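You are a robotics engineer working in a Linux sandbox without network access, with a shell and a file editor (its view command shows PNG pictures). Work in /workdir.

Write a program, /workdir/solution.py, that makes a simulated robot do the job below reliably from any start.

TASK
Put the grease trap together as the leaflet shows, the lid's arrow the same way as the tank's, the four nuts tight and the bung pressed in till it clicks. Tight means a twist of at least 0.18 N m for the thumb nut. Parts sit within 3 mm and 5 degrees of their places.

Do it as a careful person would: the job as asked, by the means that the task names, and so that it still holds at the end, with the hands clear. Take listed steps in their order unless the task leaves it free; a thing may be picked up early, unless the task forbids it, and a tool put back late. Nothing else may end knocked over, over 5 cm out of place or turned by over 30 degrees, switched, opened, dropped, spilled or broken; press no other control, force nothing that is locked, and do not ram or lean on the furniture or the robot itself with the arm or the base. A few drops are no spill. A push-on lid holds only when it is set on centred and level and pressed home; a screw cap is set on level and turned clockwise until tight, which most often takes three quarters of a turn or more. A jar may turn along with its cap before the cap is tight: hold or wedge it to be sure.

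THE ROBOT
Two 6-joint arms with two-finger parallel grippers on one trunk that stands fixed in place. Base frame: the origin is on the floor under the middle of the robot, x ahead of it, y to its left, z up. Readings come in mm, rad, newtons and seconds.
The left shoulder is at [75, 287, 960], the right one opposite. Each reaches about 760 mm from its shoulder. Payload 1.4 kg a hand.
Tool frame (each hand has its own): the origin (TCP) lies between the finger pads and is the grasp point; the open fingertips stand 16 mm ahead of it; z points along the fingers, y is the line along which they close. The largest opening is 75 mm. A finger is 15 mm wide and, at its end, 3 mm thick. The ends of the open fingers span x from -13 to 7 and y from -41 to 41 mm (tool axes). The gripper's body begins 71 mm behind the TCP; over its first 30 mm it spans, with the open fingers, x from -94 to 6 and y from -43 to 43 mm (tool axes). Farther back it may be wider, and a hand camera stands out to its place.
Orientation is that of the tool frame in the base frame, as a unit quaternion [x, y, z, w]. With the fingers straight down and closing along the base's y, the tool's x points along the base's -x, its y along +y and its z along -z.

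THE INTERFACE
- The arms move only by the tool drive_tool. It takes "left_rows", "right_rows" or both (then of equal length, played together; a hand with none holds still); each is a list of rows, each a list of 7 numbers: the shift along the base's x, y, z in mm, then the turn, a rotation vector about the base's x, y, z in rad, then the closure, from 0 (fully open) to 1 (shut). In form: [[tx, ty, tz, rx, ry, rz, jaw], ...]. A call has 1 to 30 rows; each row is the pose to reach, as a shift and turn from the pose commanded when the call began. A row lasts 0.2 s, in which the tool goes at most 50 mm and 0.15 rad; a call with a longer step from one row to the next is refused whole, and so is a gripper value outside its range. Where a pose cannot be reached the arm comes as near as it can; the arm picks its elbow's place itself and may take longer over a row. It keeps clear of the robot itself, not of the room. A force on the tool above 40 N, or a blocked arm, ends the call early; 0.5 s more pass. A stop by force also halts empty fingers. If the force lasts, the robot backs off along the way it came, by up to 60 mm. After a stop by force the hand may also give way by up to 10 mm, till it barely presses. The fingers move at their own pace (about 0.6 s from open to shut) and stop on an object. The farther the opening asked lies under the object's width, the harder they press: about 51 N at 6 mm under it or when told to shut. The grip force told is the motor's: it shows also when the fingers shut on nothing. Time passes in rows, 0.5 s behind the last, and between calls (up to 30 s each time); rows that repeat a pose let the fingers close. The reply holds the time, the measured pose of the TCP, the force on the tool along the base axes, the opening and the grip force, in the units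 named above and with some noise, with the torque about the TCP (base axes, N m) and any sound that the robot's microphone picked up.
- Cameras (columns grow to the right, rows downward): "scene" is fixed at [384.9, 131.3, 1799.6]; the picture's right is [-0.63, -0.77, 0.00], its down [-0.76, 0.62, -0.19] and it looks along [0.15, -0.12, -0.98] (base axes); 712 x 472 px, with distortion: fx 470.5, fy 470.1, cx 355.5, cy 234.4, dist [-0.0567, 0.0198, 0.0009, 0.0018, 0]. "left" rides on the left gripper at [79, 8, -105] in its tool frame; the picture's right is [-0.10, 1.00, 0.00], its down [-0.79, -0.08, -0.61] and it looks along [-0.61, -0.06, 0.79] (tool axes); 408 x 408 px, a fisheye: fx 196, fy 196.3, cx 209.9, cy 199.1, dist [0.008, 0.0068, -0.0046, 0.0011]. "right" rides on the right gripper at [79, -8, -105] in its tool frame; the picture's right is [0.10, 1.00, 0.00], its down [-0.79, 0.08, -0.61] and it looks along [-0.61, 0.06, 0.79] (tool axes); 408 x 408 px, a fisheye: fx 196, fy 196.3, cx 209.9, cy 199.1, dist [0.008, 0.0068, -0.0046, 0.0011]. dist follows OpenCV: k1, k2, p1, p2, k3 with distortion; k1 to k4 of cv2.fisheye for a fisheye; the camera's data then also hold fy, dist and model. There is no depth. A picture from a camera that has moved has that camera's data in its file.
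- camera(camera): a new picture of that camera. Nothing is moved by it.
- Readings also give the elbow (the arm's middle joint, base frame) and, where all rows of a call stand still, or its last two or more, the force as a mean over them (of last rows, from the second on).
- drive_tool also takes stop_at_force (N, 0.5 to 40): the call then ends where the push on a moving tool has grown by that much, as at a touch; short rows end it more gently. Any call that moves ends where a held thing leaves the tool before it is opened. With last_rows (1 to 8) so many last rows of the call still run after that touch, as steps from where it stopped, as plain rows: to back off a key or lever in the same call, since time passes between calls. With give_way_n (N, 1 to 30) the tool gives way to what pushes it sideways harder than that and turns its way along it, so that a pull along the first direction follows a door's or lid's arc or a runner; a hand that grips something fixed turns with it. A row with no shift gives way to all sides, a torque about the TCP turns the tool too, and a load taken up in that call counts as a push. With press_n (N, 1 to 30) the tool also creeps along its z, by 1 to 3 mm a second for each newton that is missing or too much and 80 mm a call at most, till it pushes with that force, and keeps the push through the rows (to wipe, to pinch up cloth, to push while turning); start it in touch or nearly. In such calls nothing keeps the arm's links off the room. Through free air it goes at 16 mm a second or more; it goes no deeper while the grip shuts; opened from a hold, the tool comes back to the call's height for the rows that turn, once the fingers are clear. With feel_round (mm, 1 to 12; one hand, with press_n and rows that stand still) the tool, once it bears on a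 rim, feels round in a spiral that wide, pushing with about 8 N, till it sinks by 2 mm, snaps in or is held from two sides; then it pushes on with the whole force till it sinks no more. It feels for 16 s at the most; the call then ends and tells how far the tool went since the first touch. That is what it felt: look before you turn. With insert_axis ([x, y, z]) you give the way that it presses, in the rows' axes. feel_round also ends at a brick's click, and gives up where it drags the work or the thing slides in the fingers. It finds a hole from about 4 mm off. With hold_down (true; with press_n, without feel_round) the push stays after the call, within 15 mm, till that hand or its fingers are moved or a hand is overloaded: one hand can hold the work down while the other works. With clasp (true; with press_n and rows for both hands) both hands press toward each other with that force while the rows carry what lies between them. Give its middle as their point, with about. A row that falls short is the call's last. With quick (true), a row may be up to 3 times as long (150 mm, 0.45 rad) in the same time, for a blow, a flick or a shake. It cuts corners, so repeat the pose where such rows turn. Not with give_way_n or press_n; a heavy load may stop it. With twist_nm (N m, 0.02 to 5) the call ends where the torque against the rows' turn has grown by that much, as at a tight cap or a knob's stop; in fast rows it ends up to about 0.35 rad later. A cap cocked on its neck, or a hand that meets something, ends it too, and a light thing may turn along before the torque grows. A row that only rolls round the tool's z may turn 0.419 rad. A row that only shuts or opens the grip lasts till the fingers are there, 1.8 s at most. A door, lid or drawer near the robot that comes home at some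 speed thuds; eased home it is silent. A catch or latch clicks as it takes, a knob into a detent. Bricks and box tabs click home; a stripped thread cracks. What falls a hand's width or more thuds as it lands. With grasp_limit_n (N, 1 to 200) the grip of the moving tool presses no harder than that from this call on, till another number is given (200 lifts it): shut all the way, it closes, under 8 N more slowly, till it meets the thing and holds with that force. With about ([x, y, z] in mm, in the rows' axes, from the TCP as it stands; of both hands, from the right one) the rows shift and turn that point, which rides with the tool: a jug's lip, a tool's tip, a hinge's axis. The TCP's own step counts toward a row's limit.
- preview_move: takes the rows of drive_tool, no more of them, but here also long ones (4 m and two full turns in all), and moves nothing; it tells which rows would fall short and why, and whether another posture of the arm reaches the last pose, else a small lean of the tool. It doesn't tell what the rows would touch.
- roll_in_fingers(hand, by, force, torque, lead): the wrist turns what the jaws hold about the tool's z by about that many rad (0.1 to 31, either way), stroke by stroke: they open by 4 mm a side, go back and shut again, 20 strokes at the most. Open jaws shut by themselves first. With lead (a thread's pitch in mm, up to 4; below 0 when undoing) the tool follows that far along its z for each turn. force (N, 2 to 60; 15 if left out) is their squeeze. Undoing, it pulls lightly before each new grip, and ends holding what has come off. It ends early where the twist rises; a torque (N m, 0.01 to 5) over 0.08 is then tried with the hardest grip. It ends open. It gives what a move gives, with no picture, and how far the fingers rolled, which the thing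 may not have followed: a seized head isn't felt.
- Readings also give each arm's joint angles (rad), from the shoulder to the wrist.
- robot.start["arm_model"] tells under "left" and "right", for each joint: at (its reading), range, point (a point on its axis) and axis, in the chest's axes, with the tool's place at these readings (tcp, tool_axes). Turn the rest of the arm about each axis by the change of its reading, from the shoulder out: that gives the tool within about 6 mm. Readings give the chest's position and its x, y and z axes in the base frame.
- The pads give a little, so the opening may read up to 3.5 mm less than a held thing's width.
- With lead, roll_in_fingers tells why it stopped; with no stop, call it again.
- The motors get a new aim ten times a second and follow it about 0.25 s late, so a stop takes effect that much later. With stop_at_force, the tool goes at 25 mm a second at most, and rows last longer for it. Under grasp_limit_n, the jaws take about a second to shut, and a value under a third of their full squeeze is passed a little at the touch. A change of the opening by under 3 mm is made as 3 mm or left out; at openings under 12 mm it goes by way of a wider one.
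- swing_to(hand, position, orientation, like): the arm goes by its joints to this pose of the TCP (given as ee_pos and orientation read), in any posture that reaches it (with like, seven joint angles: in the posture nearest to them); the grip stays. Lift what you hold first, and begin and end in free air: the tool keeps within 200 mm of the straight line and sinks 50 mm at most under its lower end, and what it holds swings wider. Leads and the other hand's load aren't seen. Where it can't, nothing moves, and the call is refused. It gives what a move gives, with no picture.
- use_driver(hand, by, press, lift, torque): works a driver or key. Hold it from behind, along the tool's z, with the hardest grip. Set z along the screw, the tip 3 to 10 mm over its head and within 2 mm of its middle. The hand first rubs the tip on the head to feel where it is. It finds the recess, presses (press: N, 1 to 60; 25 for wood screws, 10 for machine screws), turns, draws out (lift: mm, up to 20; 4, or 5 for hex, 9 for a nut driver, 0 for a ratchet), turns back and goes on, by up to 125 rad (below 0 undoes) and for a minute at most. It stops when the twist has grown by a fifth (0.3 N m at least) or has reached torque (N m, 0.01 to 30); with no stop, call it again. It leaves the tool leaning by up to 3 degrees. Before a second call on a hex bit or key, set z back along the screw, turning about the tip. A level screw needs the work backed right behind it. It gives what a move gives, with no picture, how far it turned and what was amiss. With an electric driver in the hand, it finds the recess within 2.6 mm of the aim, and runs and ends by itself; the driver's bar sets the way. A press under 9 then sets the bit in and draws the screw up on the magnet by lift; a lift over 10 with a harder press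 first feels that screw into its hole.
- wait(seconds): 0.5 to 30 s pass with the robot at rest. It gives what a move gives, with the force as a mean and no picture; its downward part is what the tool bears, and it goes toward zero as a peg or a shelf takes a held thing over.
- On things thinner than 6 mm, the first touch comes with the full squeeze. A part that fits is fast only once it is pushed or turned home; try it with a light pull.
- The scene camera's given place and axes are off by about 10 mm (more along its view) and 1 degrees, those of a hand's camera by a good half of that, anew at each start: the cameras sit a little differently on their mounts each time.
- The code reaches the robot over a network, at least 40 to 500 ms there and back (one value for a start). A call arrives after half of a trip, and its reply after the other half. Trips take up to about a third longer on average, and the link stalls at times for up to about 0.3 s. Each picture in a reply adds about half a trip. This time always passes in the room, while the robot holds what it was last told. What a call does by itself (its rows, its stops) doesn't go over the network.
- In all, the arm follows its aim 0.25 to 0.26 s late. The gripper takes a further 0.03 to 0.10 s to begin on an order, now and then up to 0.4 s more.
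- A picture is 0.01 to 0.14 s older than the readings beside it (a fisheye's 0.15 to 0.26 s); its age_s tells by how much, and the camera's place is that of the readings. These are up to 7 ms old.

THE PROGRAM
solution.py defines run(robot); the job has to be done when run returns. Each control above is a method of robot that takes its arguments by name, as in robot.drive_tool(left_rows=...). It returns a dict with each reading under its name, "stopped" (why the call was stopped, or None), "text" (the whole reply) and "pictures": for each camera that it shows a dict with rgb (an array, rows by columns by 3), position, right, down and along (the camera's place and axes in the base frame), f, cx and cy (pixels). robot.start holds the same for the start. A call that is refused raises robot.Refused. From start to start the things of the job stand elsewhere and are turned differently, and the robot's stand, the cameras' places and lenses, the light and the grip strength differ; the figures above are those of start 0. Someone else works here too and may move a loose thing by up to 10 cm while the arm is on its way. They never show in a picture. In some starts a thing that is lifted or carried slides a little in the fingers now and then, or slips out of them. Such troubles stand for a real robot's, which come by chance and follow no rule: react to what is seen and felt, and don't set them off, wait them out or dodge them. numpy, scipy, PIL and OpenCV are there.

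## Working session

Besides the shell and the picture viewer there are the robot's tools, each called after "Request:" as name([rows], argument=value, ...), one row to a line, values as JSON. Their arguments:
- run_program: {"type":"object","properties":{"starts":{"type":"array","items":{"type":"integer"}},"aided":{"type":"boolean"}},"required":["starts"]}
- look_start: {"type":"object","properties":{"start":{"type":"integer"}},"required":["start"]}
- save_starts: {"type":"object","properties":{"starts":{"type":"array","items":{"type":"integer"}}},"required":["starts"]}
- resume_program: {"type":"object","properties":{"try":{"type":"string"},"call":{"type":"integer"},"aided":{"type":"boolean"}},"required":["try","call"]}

Start 0 reads:
time_s: 0.0
left_ee_pos: [256.8, 95.9, 1014.0]
left_orientation: [0.003, 1.0, 0.0, 0.004]
left_contact_force: [-0.2, 0.0, 0.3]
left_wrist_torque: [-0.01, -0.01, 0.05]
left_opening: 75.0
left_finger_force: 0.1
left_joint angles: [0.707, 0.169, 0.0, 1.506, 1.461, 1.578, 0.702]
left_elbow: [109.0, 258.0, 1219.9]
right_ee_pos: [277.5, -185.0, 1012.9]
right_orientation: [-0.001, 1.0, 0.004, -0.002]
right_contact_force: [0.2, 0.6, 0.4]
right_wrist_torque: [0.04, 0.0, 0.04]
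right_opening: 75.0
right_finger_force: 0.1
right_joint angles: [0.41, 0.058, 0.0, 1.635, 1.449, 1.564, 0.408]
right_elbow: [92.1, -285.9, 1223.9]
chest position: [0.0, -0.1, 959.9]
chest axes: [[1.0, 0.0004, 0.0], [-0.0004, 1.0, 0.0], [0.0, 0.0, 1.0]]
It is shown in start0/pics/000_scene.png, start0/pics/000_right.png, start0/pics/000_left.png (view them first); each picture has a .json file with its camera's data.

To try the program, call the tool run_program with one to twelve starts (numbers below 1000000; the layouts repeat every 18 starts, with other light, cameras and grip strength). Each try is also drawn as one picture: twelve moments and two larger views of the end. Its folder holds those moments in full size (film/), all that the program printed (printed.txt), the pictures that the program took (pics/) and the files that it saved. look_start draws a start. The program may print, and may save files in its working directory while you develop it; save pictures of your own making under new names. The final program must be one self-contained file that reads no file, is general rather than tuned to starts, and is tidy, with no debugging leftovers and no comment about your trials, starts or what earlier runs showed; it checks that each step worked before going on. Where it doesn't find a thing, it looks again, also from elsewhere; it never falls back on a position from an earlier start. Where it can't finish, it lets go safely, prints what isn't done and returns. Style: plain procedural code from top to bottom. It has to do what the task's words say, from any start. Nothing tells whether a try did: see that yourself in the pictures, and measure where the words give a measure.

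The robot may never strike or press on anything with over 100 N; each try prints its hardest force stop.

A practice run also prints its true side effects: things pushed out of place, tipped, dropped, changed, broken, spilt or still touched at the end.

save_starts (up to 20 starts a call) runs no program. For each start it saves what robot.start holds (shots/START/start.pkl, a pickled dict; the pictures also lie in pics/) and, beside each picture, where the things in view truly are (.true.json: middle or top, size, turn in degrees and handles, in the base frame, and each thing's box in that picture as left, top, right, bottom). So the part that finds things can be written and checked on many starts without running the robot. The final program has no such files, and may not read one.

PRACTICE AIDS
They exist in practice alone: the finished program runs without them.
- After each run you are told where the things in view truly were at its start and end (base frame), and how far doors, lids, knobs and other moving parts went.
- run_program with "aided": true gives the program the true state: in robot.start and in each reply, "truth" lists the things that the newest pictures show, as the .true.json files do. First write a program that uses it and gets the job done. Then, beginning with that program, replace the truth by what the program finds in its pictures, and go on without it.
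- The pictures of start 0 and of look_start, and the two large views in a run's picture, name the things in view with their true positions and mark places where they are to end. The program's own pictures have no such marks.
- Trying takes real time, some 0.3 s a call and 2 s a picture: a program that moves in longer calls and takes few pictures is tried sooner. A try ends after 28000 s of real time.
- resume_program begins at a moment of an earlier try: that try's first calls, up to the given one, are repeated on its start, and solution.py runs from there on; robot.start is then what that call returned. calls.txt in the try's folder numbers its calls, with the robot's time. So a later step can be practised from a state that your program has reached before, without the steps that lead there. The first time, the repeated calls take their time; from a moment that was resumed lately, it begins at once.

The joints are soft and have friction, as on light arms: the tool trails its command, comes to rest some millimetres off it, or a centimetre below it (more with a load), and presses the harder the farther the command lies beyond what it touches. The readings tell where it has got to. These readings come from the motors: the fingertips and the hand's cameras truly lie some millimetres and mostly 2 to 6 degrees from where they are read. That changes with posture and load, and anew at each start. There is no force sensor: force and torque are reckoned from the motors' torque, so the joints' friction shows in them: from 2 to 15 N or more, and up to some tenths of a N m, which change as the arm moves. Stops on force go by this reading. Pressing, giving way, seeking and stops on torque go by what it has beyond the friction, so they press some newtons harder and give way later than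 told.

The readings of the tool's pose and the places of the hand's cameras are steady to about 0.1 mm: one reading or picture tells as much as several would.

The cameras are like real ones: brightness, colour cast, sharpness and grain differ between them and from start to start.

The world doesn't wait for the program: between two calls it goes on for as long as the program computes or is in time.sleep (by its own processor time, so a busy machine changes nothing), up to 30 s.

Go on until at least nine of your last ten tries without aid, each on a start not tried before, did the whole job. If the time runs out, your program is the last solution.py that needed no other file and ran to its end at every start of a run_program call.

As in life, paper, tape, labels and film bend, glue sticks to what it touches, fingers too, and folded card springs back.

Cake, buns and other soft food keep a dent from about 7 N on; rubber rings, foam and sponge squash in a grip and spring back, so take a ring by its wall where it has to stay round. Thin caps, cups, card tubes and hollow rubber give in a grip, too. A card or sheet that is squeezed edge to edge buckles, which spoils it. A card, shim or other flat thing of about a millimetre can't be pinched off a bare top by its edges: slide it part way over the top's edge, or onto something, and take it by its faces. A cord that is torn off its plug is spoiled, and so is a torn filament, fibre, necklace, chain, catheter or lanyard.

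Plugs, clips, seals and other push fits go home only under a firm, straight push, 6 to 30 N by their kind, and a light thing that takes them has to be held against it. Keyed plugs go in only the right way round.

```bash
cd /workdir; ls -laR . | head -50; cat start0/pics/*.json; nproc; free -g; python3 -c "import numpy, scipy, cv2, PIL; print(numpy.__version__, scipy.__version__, cv2.__version__, PIL.__version__)"; python3 --version
```

```text
.:
total 16
drwxr-xr-x  4 agent agent 4096 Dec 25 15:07 .
drwxr-xr-x 22 root  root  4096 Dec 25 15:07 ..
drwxr-xr-x  2 agent agent 4096 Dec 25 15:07 pics
drwxr-xr-x  3 agent agent 4096 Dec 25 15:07 start0

./pics:
total 8
drwxr-xr-x 2 agent agent 4096 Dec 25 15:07 .
drwxr-xr-x 4 agent agent 4096 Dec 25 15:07 ..

./start0:
total 12
drwxr-xr-x 3 agent agent 4096 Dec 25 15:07 .
drwxr-xr-x 4 agent agent 4096 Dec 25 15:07 ..
drwxr-xr-x 2 agent agent 4096 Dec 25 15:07 pics

./start0/pics:
total 896
drwxr-xr-x 2 agent agent   4096 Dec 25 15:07 .
drwxr-xr-x 3 agent agent   4096 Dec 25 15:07 ..
-rw-r--r-- 1 agent agent    271 Jan  1  1970 000_left.json
-rw-r--r-- 1 agent agent 203562 Jan  1  1970 000_left.png
-rw-r--r-- 1 agent agent    269 Jan  1  1970 000_right.json
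-rw-r--r-- 1 agent agent 211591 Jan  1  1970 000_right.png
-rw-r--r-- 1 agent agent    275 Jan  1  1970 000_scene.json
-rw-r--r-- 1 agent agent 476233 Jan  1  1970 000_scene.png
{"position": [175.6, 103.6, 1116.9], "right": [0.101, 0.9948, 0.0027], "down": [0.7815, -0.0811, 0.6187], "along": [0.6157, -0.0604, -0.7856], "f": 196.0, "cx": 209.9, "cy": 199.1, "fy": 196.3, "dist": [0.008, 0.0068, -0.0046, 0.0011], "model": "fisheye", "age_s": 0.201}{"position": [197.5, -193.1, 1117.4], "right": [-0.101, 0.9949, 0.0088], "down": [0.7889, 0.0746, 0.61], "along": [0.6062, 0.0685, -0.7923], "f": 196.0, "cx": 209.9, "cy": 199.1, "fy": 196.3, "dist": [0.008, 0.0068, -0.0046, 0.0011], "model": "fisheye", "age_s": 0.223}{"position": [384.9, 131.3, 1799.6], "right": [-0.6348, -0.7726, 0.0], "down": [-0.7586, 0.6233, -0.1902], "along": [0.1469, -0.1207, -0.9818], "f": 470.5, "cx": 355.5, "cy": 234.4, "fy": 470.1, "dist": [-0.0567, 0.0198, 0.0009, 0.0018, 0], "model": "radial", "age_s": 0.087}2
               total        used        free      shared  buff/cache   available
Mem:               3           0           3           0           0           3
Swap:              0           0           0
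2.3.5 1.16.1 4.12.0 12.3.0
Python 3.13.15
```

View /workdir/start0/pics/000_scene.png

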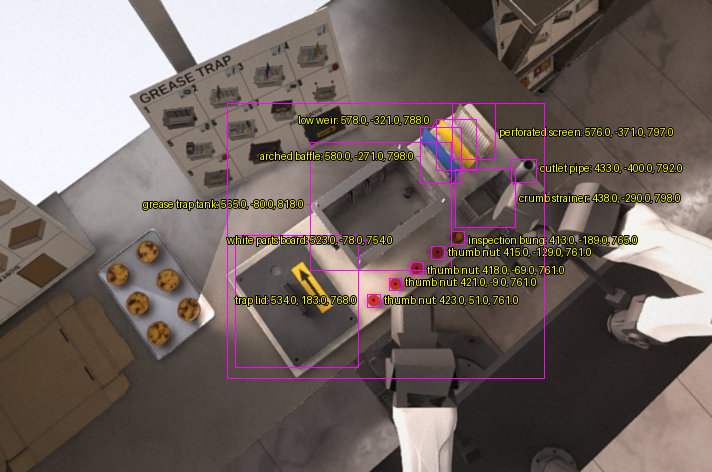

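View /workdir/start0/pics/000_right.png

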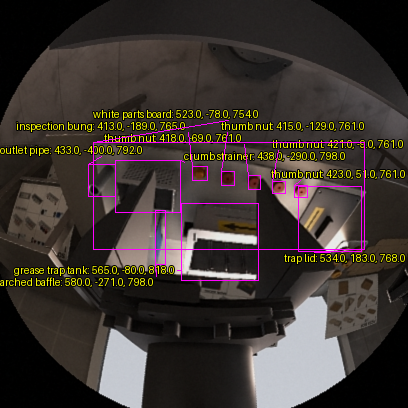

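View /workdir/start0/pics/000_left.png

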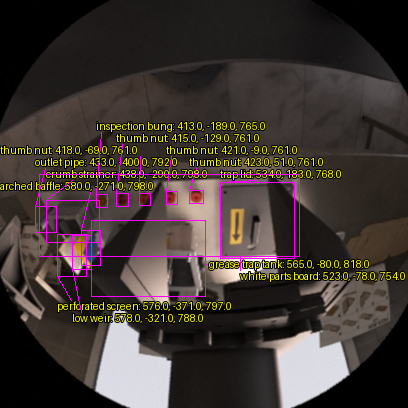

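Request:
save_starts(starts=[0,1,2,3,4,5,6,7,8,9,10,11,12,13,14,15,16,17])

```text
shots/0: start.pkl, pics/000_scene.true.json, pics/000_right.true.json, pics/000_left.true.json
shots/1: start.pkl, pics/000_scene.true.json, pics/000_right.true.json, pics/000_left.true.json
shots/2: start.pkl, pics/000_scene.true.json, pics/000_right.true.json, pics/000_left.true.json
shots/3: start.pkl, pics/000_scene.true.json, pics/000_right.true.json, pics/000_left.true.json
shots/4: start.pkl, pics/000_scene.true.json, pics/000_right.true.json, pics/000_left.true.json
shots/5: start.pkl, pics/000_scene.true.json, pics/000_right.true.json, pics/000_left.true.json
shots/6: start.pkl, pics/000_scene.true.json, pics/000_right.true.json, pics/000_left.true.json
shots/7: start.pkl, pics/000_scene.true.json, pics/000_right.true.json, pics/000_left.true.json
shots/8: start.pkl, pics/000_scene.true.json, pics/000_right.true.json, pics/000_left.true.json
shots/9: start.pkl, pics/000_scene.true.json, pics/000_right.true.json, pics/000_left.true.json
shots/10: start.pkl, pics/000_scene.true.json, pics/000_right.true.json, pics/000_left.true.json
shots/11: start.pkl, pics/000_scene.true.json, pics/000_right.true.json, pics/000_left.true.json
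shots/12: start.pkl, pics/000_scene.true.json, pics/000_right.true.json, pics/000_left.true.json
shots/13: start.pkl, pics/000_scene.true.json, pics/000_right.true.json, pics/000_left.true.json
shots/14: start.pkl, pics/000_scene.true.json, pics/000_right.true.json, pics/000_left.true.json
shots/15: start.pkl, pics/000_scene.true.json, pics/000_right.true.json, pics/000_left.true.json
shots/16: start.pkl, pics/000_scene.true.json, pics/000_right.true.json, pics/000_left.true.json
shots/17: start.pkl, pics/000_scene.true.json, pics/000_right.true.json, pics/000_left.true.json
```

```bash
cd /workdir; ls -R shots/0; cat shots/0/pics/000_scene.true.json; echo; python3 -c "
import pickle
s=pickle.load(open('shots/0/start.pkl','rb'))
for k,v in s.items():
    if k=='pictures':
        for c,p in v.items(): print(c,{a:(b if a!='rgb' else b.shape) for a,b in p.items()})
    else: print(k,':',v)
"
```

```text
shots/0:
pics
start.pkl

shots/0/pics:
000_left.json
000_left.png
000_left.true.json
000_right.json
000_right.png
000_right.true.json
000_scene.json
000_scene.png
000_scene.true.json
{"time_s": 0.0, "things": [{"name": "grease trap tank", "centre": [565.0, -80.0, 818.0], "size": [264.0, 172.0, 132.0], "yaw": -93.0, "tilt": 0, "foot_top_z": [752.0, 884.0], "box": [310, 142, 451, 270]}, {"name": "perforated screen", "centre": [576.0, -371.0, 797.0], "size": [3.0, 122.0, 90.0], "yaw": -93.0, "tilt": 0, "foot_top_z": [752.0, 842.0], "box": [452, 103, 495, 159]}, {"name": "arched baffle", "centre": [580.0, -271.0, 798.0], "size": [3.0, 122.0, 92.0], "yaw": -93.0, "tilt": 0, "foot_top_z": [752.0, 844.0], "box": [420, 127, 461, 183]}, {"name": "low weir", "centre": [578.0, -321.0, 788.0], "size": [3.0, 122.0, 72.0], "yaw": -93.0, "tilt": 0, "foot_top_z": [752.0, 824.0], "box": [436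, 119, 476, 170]}, {"name": "crumb strainer", "centre": [438.0, -290.0, 798.0], "size": [58.0, 116.0, 92.0], "yaw": -3.0, "tilt": 0, "foot_top_z": [752.0, 844.0], "box": [455, 169, 515, 227]}, {"name": "outlet pipe", "centre": [433.0, -400.0, 792.0], "size": [28.0, 28.0, 80.0], "yaw": -93.0, "tilt": 0, "foot_top_z": [752.0, 832.0], "box": [511, 159, 536, 182]}, {"name": "trap lid", "centre": [534.0, 183.0, 768.0], "size": [244.0, 172.0, 32.0], "yaw": -3.0, "tilt": 0, "foot_top_z": [752.0, 784.0], "box": [235, 235, 358, 367]}, {"name": "thumb nut", "centre": [423.0, 51.0, 761.0], "size": [28.0, 28.0, 18.0], "yaw": -93.0, "tilt": 0, "foot_top_z": [752.0, 770.0], "box": [367, 294, 380, 307]}, {"name": "thumb nut", "centre": [421.0, -9.0, 761.0], "size": [28.0, 28.0, 18.0], "yaw": -93.0, "tilt": 0, "foot_top_z": [752.0, 770.0], "box": [389, 278, 401, 290]}, {"name": "thumb nut", "centre": [418.0, -69.0, 761.0], "size": [28.0, 28.0, 18.0], "yaw": -93.0, "tilt": 0, "foot_top_z": [752.0, 770.0], "box": [410, 262, 423, 274]}, {"name": "thumb nut", "centre": [415.0, -129.0, 761.0], "size": [28.0, 28.0, 18.0], "yaw": -93.0, "tilt": 0, "foot_top_z": [752.0, 770.0], "box": [431, 246, 444, 259]}, {"name": "inspection bung", "centre": [413.0, -189.0, 765.0], "size": [30.0, 30.0, 24.0], "yaw": -93.0, "tilt": 0, "foot_top_z": [753.0, 777.0], "box": [451, 231, 464, 244]}, {"name": "white parts board", "centre": [523.0, -78.0, 754.0], "size": [720.0, 280.0, 28.0], "yaw": -93.0, "tilt": 0, "foot_top_z": [740.0, 768.0], "box": [227, 103, 544, 378]}]}
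stopped : None
text : time_s: 0.0
left_ee_pos: [256.8, 95.9, 1014.0]
left_orientation: [0.003, 1.0, 0.0, 0.004]
left_contact_force: [-0.2, 0.0, 0.3]
left_wrist_torque: [-0.01, -0.01, 0.05]
left_opening: 75.0
left_finger_force: 0.1
left_joint angles: [0.707, 0.169, 0.0, 1.506, 1.461, 1.578, 0.702]
left_elbow: [109.0, 258.0, 1219.9]
right_ee_pos: [277.5, -185.0, 1012.9]
right_orientation: [-0.001, 1.0, 0.004, -0.002]
right_contact_force: [0.2, 0.6, 0.4]
right_wrist_torque: [0.04, 0.0, 0.04]
right_opening: 75.0
right_finger_force: 0.1
right_joint angles: [0.41, 0.058, 0.0, 1.635, 1.449, 1.564, 0.408]
right_elbow: [92.1, -285.9, 1223.9]
chest position: [0.0, -0.1, 959.9]
chest axes: [[1.0, 0.0004, 0.0], [-0.0004, 1.0, 0.0], [0.0, 0.0, 1.0]]
time_s : 0.0
left_ee_pos : [256.8, 95.9, 1014.0]
left_orientation : [0.003, 1.0, 0.0, 0.004]
left_contact_force : [-0.2, 0.0, 0.3]
left_wrist_torque : [-0.01, -0.01, 0.05]
left_opening : 75.0
left_finger_force : 0.1
left_joint angles : [0.707, 0.169, 0.0, 1.506, 1.461, 1.578, 0.702]
left_elbow : [109.0, 258.0, 1219.9]
right_ee_pos : [277.5, -185.0, 1012.9]
right_orientation : [-0.001, 1.0, 0.004, -0.002]
right_contact_force : [0.2, 0.6, 0.4]
right_wrist_torque : [0.04, 0.0, 0.04]
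right_opening : 75.0
right_finger_force : 0.1
right_joint angles : [0.41, 0.058, 0.0, 1.635, 1.449, 1.564, 0.408]
right_elbow : [92.1, -285.9, 1223.9]
chest position : [0.0, -0.1, 959.9]
chest axes : [[1.0, 0.0004, 0.0], [-0.0004, 1.0, 0.0], [0.0, 0.0, 1.0]]
scene {'position': array([ 384.9,  131.3, 1799.6]), 'right': array([-0.6348, -0.7726,  0.    ]), 'down': array([-0.7586,  0.6233, -0.1902]), 'along': array([ 0.1469, -0.1207, -0.9818]), 'f': 470.5, 'cx': 355.5, 'cy': 234.4, 'fy': 470.1, 'dist': array([-0.0567,  0.0198,  0.0009,  0.0018,  0.    ]), 'model': 'radial', 'age_s': 0.087, 'rgb': (472, 712, 3)}
right {'position': array([ 197.5, -193.1, 1117.4]), 'right': array([-0.101 ,  0.9949,  0.0088]), 'down': array([0.7889, 0.0746, 0.61  ]), 'along': array([ 0.6062,  0.0685, -0.7923]), 'f': 196.0, 'cx': 209.9, 'cy': 199.1, 'fy': 196.3, 'dist': array([ 0.008 ,  0.0068, -0.0046,  0.0011]), 'model': 'fisheye', 'age_s': 0.223, 'rgb': (408, 408, 3)}
left {'position': array([ 175.6,  103.6, 1116.9]), 'right': array([0.101 , 0.9948, 0.0027]), 'down': array([ 0.7815, -0.0811,  0.6187]), 'along': array([ 0.6157, -0.0604, -0.7856]), 'f': 196.0, 'cx': 209.9, 'cy': 199.1, 'fy': 196.3, 'dist': array([ 0.008 ,  0.0068, -0.0046,  0.0011]), 'model': 'fisheye', 'age_s': 0.201, 'rgb': (408, 408, 3)}
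arm_model : {'left': {'at': [0.70703, 0.16877, 0.0, 1.50535, 1.46084, 1.57743, 0.70162], 'range': [[-2.58309, 3.01942], [-1.53589, 2.05949], [0.0, 0.0], [0.03491, 3.05433], [-1.53589, 1.53589], [0.03491, 3.10669], [-2.05949, 2.05949]], 'point': [[60.0, 300.0, -40.9], [75.2, 287.0, 0.0], [75.2, 287.0, 0.0], [108.9, 258.2, 260.2], [298.9, 95.8, 294.6], [329.3, 69.9, 220.9], [299.6, 95.6, 185.3]], 'axis': [[0.0, 0.0, -1.0], [0.6496, 0.7603, 0.0], [0.0, 0.0, 0.0], [0.6496, 0.7603, 0.0], [0.6496, 0.7603, 0.0], [0.7602, -0.6496, 0.0066], [-0.0093, -0.0007, 1.0]], 'slides': [False, False, False, False, False, False, False], 'tcp': [256.8, 95.9, 53.9], 'tool_axes': [[-0.9999, 0.0054, -0.0093], [0.0054, 1.0, 0.0008], [0.0093, 0.0007, -1.0]]}, 'right': {'at': [0.41033, 0.05742, 0.0, 1.63572, 1.44827, 1.56294, 0.40841], 'range': [[-2.58309, 3.01942], [-1.53589, 2.05949], [0.0, 0.0], [0.03491, 3.05433], [-1.53589, 1.53589], [0.03491, 3.10669], [-2.05949, 2.05949]], 'point': [[60.0, -300.0, -40.9], [78.3, -292.0, 0.0], [78.3, -292.0, 0.0], [92.2, -286.0, 263.6], [321.9, -186.0, 293.2], [358.2, -170.3, 219.2], [321.8, -185.8, 183.9]], 'axis': [[0.0, 0.0, 1.0], [-0.3989, 0.917, 0.0], [0.0, 0.0, 0.0], [-0.3989, 0.917, 0.0], [-0.3989, 0.917, 0.0], [-0.917, -0.3989, -0.0001], [-0.003, 0.0072, -1.0]], 'slides': [False, False, False, False, False, False, False], 'tcp': [277.5, -184.9, 53.0], 'tool_axes': [[-1.0, -0.0018, 0.003], [-0.0018, 1.0, 0.0072], [-0.003, 0.0072, -1.0]]}}
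```

```bash
cd /workdir; mkdir -p v; python3 -c "
import cv2,numpy as np
im=cv2.imread('shots/0/pics/000_scene.png')
cv2.imwrite('v/a.png',cv2.resize(im,None,fx=2.2,fy=2.2,interpolation=cv2.INTER_CUBIC))
ims=[cv2.imread(f'shots/{i}/pics/000_scene.png') for i in range(18)]
cv2.imwrite('v/b.png',np.vstack([np.hstack(ims[i:i+3]) for i in (0,3,6)]))
cv2.imwrite('v/c.png',np.vstack([np.hstack(ims[i:i+3]) for i in (9,12,15)]))
"
python3 -c "
import json
for i in range(18):
    t=json.load(open(f'/workdir/shots/{i}/pics/000_scene.true.json'))['things']
    print(i)
    for x in t: print('   ',x['name'],x['centre'],x['size'],x['yaw'],x['tilt'])
" | head -150
```

```text
0
    grease trap tank [565.0, -80.0, 818.0] [264.0, 172.0, 132.0] -93.0 0
    perforated screen [576.0, -371.0, 797.0] [3.0, 122.0, 90.0] -93.0 0
    arched baffle [580.0, -271.0, 798.0] [3.0, 122.0, 92.0] -93.0 0
    low weir [578.0, -321.0, 788.0] [3.0, 122.0, 72.0] -93.0 0
    crumb strainer [438.0, -290.0, 798.0] [58.0, 116.0, 92.0] -3.0 0
    outlet pipe [433.0, -400.0, 792.0] [28.0, 28.0, 80.0] -93.0 0
    trap lid [534.0, 183.0, 768.0] [244.0, 172.0, 32.0] -3.0 0
    thumb nut [423.0, 51.0, 761.0] [28.0, 28.0, 18.0] -93.0 0
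    thumb nut [421.0, -9.0, 761.0] [28.0, 28.0, 18.0] -93.0 0
    thumb nut [418.0, -69.0, 761.0] [28.0, 28.0, 18.0] -93.0 0
    thumb nut [415.0, -129.0, 761.0] [28.0, 28.0, 18.0] -93.0 0
    inspection bung [413.0, -189.0, 765.0] [30.0, 30.0, 24.0] -93.0 0
    white parts board [523.0, -78.0, 754.0] [720.0, 280.0, 28.0] -93.0 0
1
    grease trap tank [463.0, 373.0, 818.0] [264.0, 172.0, 132.0] -46.0 0
    perforated screen [682.0, 182.0, 797.0] [3.0, 122.0, 90.0] -46.0 0
    arched baffle [613.0, 254.0, 798.0] [3.0, 122.0, 92.0] -46.0 0
    low weir [648.0, 218.0, 788.0] [3.0, 122.0, 72.0] -46.0 0
    crumb strainer [529.0, 137.0, 798.0] [58.0, 116.0, 92.0] 44.0 0
    outlet pipe [606.0, 59.0, 792.0] [28.0, 28.0, 80.0] -46.0 0
    trap lid [250.0, 531.0, 768.0] [244.0, 172.0, 32.0] 44.0 0
    thumb nut [270.0, 360.0, 761.0] [28.0, 28.0, 18.0] -46.0 0
    thumb nut [312.0, 317.0, 761.0] [28.0, 28.0, 18.0] -46.0 0
    thumb nut [354.0, 274.0, 761.0] [28.0, 28.0, 18.0] -46.0 0
    thumb nut [396.0, 231.0, 761.0] [28.0, 28.0, 18.0] -46.0 0
    inspection bung [438.0, 188.0, 765.0] [30.0, 30.0, 24.0] -46.0 0
    white parts board [433.0, 344.0, 754.0] [720.0, 280.0, 28.0] -46.0 0
    grease trap leaflet [604.0, 667.0, 873.0] [420.0, 193.0, 265.0] -30.0 0
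    tart [200.0, 741.0, 754.0] [52.0, 52.0, 20.0] -168.0 0
2
    grease trap tank [470.0, 382.0, 818.0] [264.0, 172.0, 132.0] -41.0 0
    perforated screen [703.0, 208.0, 797.0] [3.0, 122.0, 90.0] -41.0 0
    arched baffle [628.0, 275.0, 798.0] [3.0, 122.0, 92.0] -41.0 0
    low weir [666.0, 241.0, 788.0] [3.0, 122.0, 72.0] -41.0 0
    crumb strainer [554.0, 152.0, 798.0] [58.0, 116.0, 92.0] 49.0 0
    outlet pipe [637.0, 79.0, 792.0] [28.0, 28.0, 80.0] -41.0 0
    trap lid [246.0, 524.0, 768.0] [244.0, 172.0, 32.0] 49.0 0
    thumb nut [279.0, 354.0, 761.0] [28.0, 28.0, 18.0] -41.0 0
    thumb nut [324.0, 315.0, 761.0] [28.0, 28.0, 18.0] -41.0 0
    thumb nut [369.0, 275.0, 761.0] [28.0, 28.0, 18.0] -41.0 0
    thumb nut [414.0, 235.0, 761.0] [28.0, 28.0, 18.0] -41.0 0
    inspection bung [459.0, 196.0, 765.0] [30.0, 30.0, 24.0] -41.0 0
    white parts board [442.0, 351.0, 754.0] [720.0, 280.0, 28.0] -41.0 0
3
    grease trap tank [480.0, 370.0, 818.0] [264.0, 172.0, 132.0] -51.0 0
    perforated screen [682.0, 161.0, 797.0] [3.0, 122.0, 90.0] -51.0 0
    arched baffle [619.0, 238.0, 798.0] [3.0, 122.0, 92.0] -51.0 0
    low weir [651.0, 200.0, 788.0] [3.0, 122.0, 72.0] -51.0 0
    crumb strainer [526.0, 129.0, 798.0] [58.0, 116.0, 92.0] 39.0 0
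    outlet pipe [596.0, 44.0, 792.0] [28.0, 28.0, 80.0] -51.0 0
    trap lid [281.0, 545.0, 768.0] [244.0, 172.0, 32.0] 39.0 0
    thumb nut [287.0, 373.0, 761.0] [28.0, 28.0, 18.0] -51.0 0
    thumb nut [325.0, 327.0, 761.0] [28.0, 28.0, 18.0] -51.0 0
    thumb nut [363.0, 280.0, 761.0] [28.0, 28.0, 18.0] -51.0 0
    thumb nut [401.0, 234.0, 761.0] [28.0, 28.0, 18.0] -51.0 0
    inspection bung [439.0, 188.0, 765.0] [30.0, 30.0, 24.0] -51.0 0
    white parts board [447.0, 343.0, 754.0] [720.0, 280.0, 28.0] -51.0 0
    tart [200.0, 741.0, 754.0] [52.0, 52.0, 20.0] -168.0 0
    grease trap leaflet [600.0, 668.0, 873.0] [420.0, 193.0, 265.0] -37.0 0
4
    grease trap tank [446.0, 362.0, 818.0] [264.0, 172.0, 132.0] -46.0 0
    perforated screen [665.0, 171.0, 797.0] [3.0, 122.0, 90.0] -46.0 0
    arched baffle [595.0, 243.0, 798.0] [3.0, 122.0, 92.0] -46.0 0
    low weir [630.0, 207.0, 788.0] [3.0, 122.0, 72.0] -46.0 0
    crumb strainer [511.0, 127.0, 798.0] [58.0, 116.0, 92.0] 44.0 0
    outlet pipe [588.0, 48.0, 792.0] [28.0, 28.0, 80.0] -46.0 0
    trap lid [233.0, 521.0, 768.0] [244.0, 172.0, 32.0] 44.0 0
    thumb nut [253.0, 350.0, 761.0] [28.0, 28.0, 18.0] -46.0 0
    thumb nut [295.0, 307.0, 761.0] [28.0, 28.0, 18.0] -46.0 0
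    thumb nut [337.0, 264.0, 761.0] [28.0, 28.0, 18.0] -46.0 0
    thumb nut [378.0, 221.0, 761.0] [28.0, 28.0, 18.0] -46.0 0
    inspection bung [420.0, 177.0, 765.0] [30.0, 30.0, 24.0] -46.0 0
    white parts board [415.0, 333.0, 754.0] [720.0, 280.0, 28.0] -46.0 0
5
    grease trap tank [561.0, -44.0, 818.0] [264.0, 172.0, 132.0] -90.0 0
    perforated screen [585.0, -334.0, 797.0] [3.0, 122.0, 90.0] -90.0 0
    arched baffle [585.0, -234.0, 798.0] [3.0, 122.0, 92.0] -90.0 0
    low weir [585.0, -284.0, 788.0] [3.0, 122.0, 72.0] -90.0 0
    crumb strainer [444.0, -259.0, 798.0] [58.0, 116.0, 92.0] 0.0 0
    outlet pipe [444.0, -369.0, 792.0] [28.0, 28.0, 80.0] -90.0 0
    trap lid [519.0, 218.0, 768.0] [244.0, 172.0, 32.0] 0.0 0
    thumb nut [414.0, 81.0, 761.0] [28.0, 28.0, 18.0] -90.0 0
    thumb nut [414.0, 21.0, 761.0] [28.0, 28.0, 18.0] -90.0 0
    thumb nut [414.0, -39.0, 761.0] [28.0, 28.0, 18.0] -90.0 0
    thumb nut [414.0, -99.0, 761.0] [28.0, 28.0, 18.0] -90.0 0
    inspection bung [414.0, -159.0, 765.0] [30.0, 30.0, 24.0] -90.0 0
    white parts board [519.0, -44.0, 754.0] [720.0, 280.0, 28.0] -90.0 0
6
    grease trap tank [584.0, -67.0, 818.0] [264.0, 172.0, 132.0] -95.0 0
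    perforated screen [583.0, -358.0, 797.0] [3.0, 122.0, 90.0] -95.0 0
    arched baffle [592.0, -258.0, 798.0] [3.0, 122.0, 92.0] -95.0 0
    low weir [588.0, -308.0, 788.0] [3.0, 122.0, 72.0] -95.0 0
    crumb strainer [449.0, -271.0, 798.0] [58.0, 116.0, 92.0] -5.0 0
    outlet pipe [440.0, -381.0, 792.0] [28.0, 28.0, 80.0] -95.0 0
    trap lid [564.0, 198.0, 768.0] [244.0, 172.0, 32.0] -5.0 0
    thumb nut [448.0, 70.0, 761.0] [28.0, 28.0, 18.0] -95.0 0
    thumb nut [443.0, 10.0, 761.0] [28.0, 28.0, 18.0] -95.0 0
    thumb nut [438.0, -50.0, 761.0] [28.0, 28.0, 18.0] -95.0 0
    thumb nut [433.0, -109.0, 761.0] [28.0, 28.0, 18.0] -95.0 0
    inspection bung [428.0, -169.0, 765.0] [30.0, 30.0, 24.0] -95.0 0
    white parts board [542.0, -63.0, 754.0] [720.0, 280.0, 28.0] -95.0 0
7
    grease trap tank [451.0, 395.0, 818.0] [264.0, 172.0, 132.0] -43.0 0
    perforated screen [679.0, 215.0, 797.0] [3.0, 122.0, 90.0] -43.0 0
    arched baffle [606.0, 283.0, 798.0] [3.0, 122.0, 92.0] -43.0 0
    low weir [643.0, 249.0, 788.0] [3.0, 122.0, 72.0] -43.0 0
    crumb strainer [528.0, 163.0, 798.0] [58.0, 116.0, 92.0] 47.0 0
    outlet pipe [609.0, 88.0, 792.0] [28.0, 28.0, 80.0] -43.0 0
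    trap lid [230.0, 543.0, 768.0] [244.0, 172.0, 32.0] 47.0 0
    thumb nut [259.0, 372.0, 761.0] [28.0, 28.0, 18.0] -43.0 0
    thumb nut [303.0, 332.0, 761.0] [28.0, 28.0, 18.0] -43.0 0
    thumb nut [347.0, 291.0, 761.0] [28.0, 28.0, 18.0] -43.0 0
    thumb nut [391.0, 250.0, 761.0] [28.0, 28.0, 18.0] -43.0 0
    inspection bung [435.0, 209.0, 765.0] [30.0, 30.0, 24.0] -43.0 0
    white parts board [422.0, 364.0, 754.0] [720.0, 280.0, 28.0] -43.0 0
8
    grease trap tank [491.0, 412.0, 818.0] [264.0, 172.0, 132.0] -50.0 0
    perforated screen [698.0, 207.0, 797.0] [3.0, 122.0, 90.0] -50.0 0
    arched baffle [633.0, 283.0, 798.0] [3.0, 122.0, 92.0] -50.0 0
    low weir [665.0, 245.0, 788.0] [3.0, 122.0, 72.0] -50.0 0
    crumb strainer [542.0, 173.0, 798.0] [58.0, 116.0, 92.0] 40.0 0
    outlet pipe [613.0, 89.0, 792.0] [28.0, 28.0, 80.0] -50.0 0
    trap lid [289.0, 584.0, 768.0] [244.0, 172.0, 32.0] 40.0 0
    thumb nut [298.0, 412.0, 761.0] [28.0, 28.0, 18.0] -50.0 0
    thumb nut [337.0, 366.0, 761.0] [28.0, 28.0, 18.0] -50.0 0
    thumb nut [376.0, 321.0, 761.0] [28.0, 28.0, 18.0] -50.0 0
    thumb nut [415.0, 275.0, 761.0] [28.0, 28.0, 18.0] -50.0 0
    inspection bung [454.0, 229.0, 765.0] [30.0, 30.0, 24.0] -50.0 0
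    white parts board [459.0, 385.0, 754.0] [720.0, 280.0, 28.0] -50.0 0
9
    grease trap tank [569.0, -61.0, 818.0] [264.0, 172.0, 132.0] -93.0 0
    perforated screen [579.0, -352.0, 797.0] [3.0, 122.0, 90.0] -93.0 0
    arched baffle [584.0, -252.0, 798.0] [3.0, 122.0, 92.0] -93.0 0
    low weir [581.0, -302.0, 788.0] [3.0, 122.0, 72.0] -93.0 0
    crumb strainer [442.0, -270.0, 798.0] [58.0, 116.0, 92.0] -3.0 0
    outlet pipe [436.0, -380.0, 792.0] [28.0, 28.0, 80.0] -93.0 0
    trap lid [541.0, 202.0, 768.0] [244.0, 172.0, 32.0] -3.0 0
    thumb nut [429.0, 71.0, 761.0] [28.0, 28.0, 18.0] -93.0 0
    thumb nut [426.0, 11.0, 761.0] [28.0, 28.0, 18.0] -93.0 0
    thumb nut [423.0, -49.0, 761.0] [28.0, 28.0, 18.0] -93.0 0
    thumb nut [420.0, -109.0, 761.0] [28.0, 28.0, 18.0] -93.0 0
    inspection bung [417.0, -169.0, 765.0] [30.0, 30.0, 24.0] -93.0 0
    white parts board [527.0, -59.0, 754.0] [720.0, 280.0, 28.0] -93.0 0
10
    grease trap tank [462.0, 369.0, 818.0] [264.0, 172.0, 132.0] -41.0 0
    perforated screen [698.0, 198.0, 797.0] [3.0, 122.0, 90.0] -41.0 0
    arched baffle [622.0, 263.0, 798.0] [3.0, 122.0, 92.0] -41.0 0
    low weir [660.0, 231.0, 788.0] [3.0, 122.0, 72.0] -41.0 0
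    crumb strainer [549.0, 140.0, 798.0] [58.0, 116.0, 92.0] 49.0 0
```

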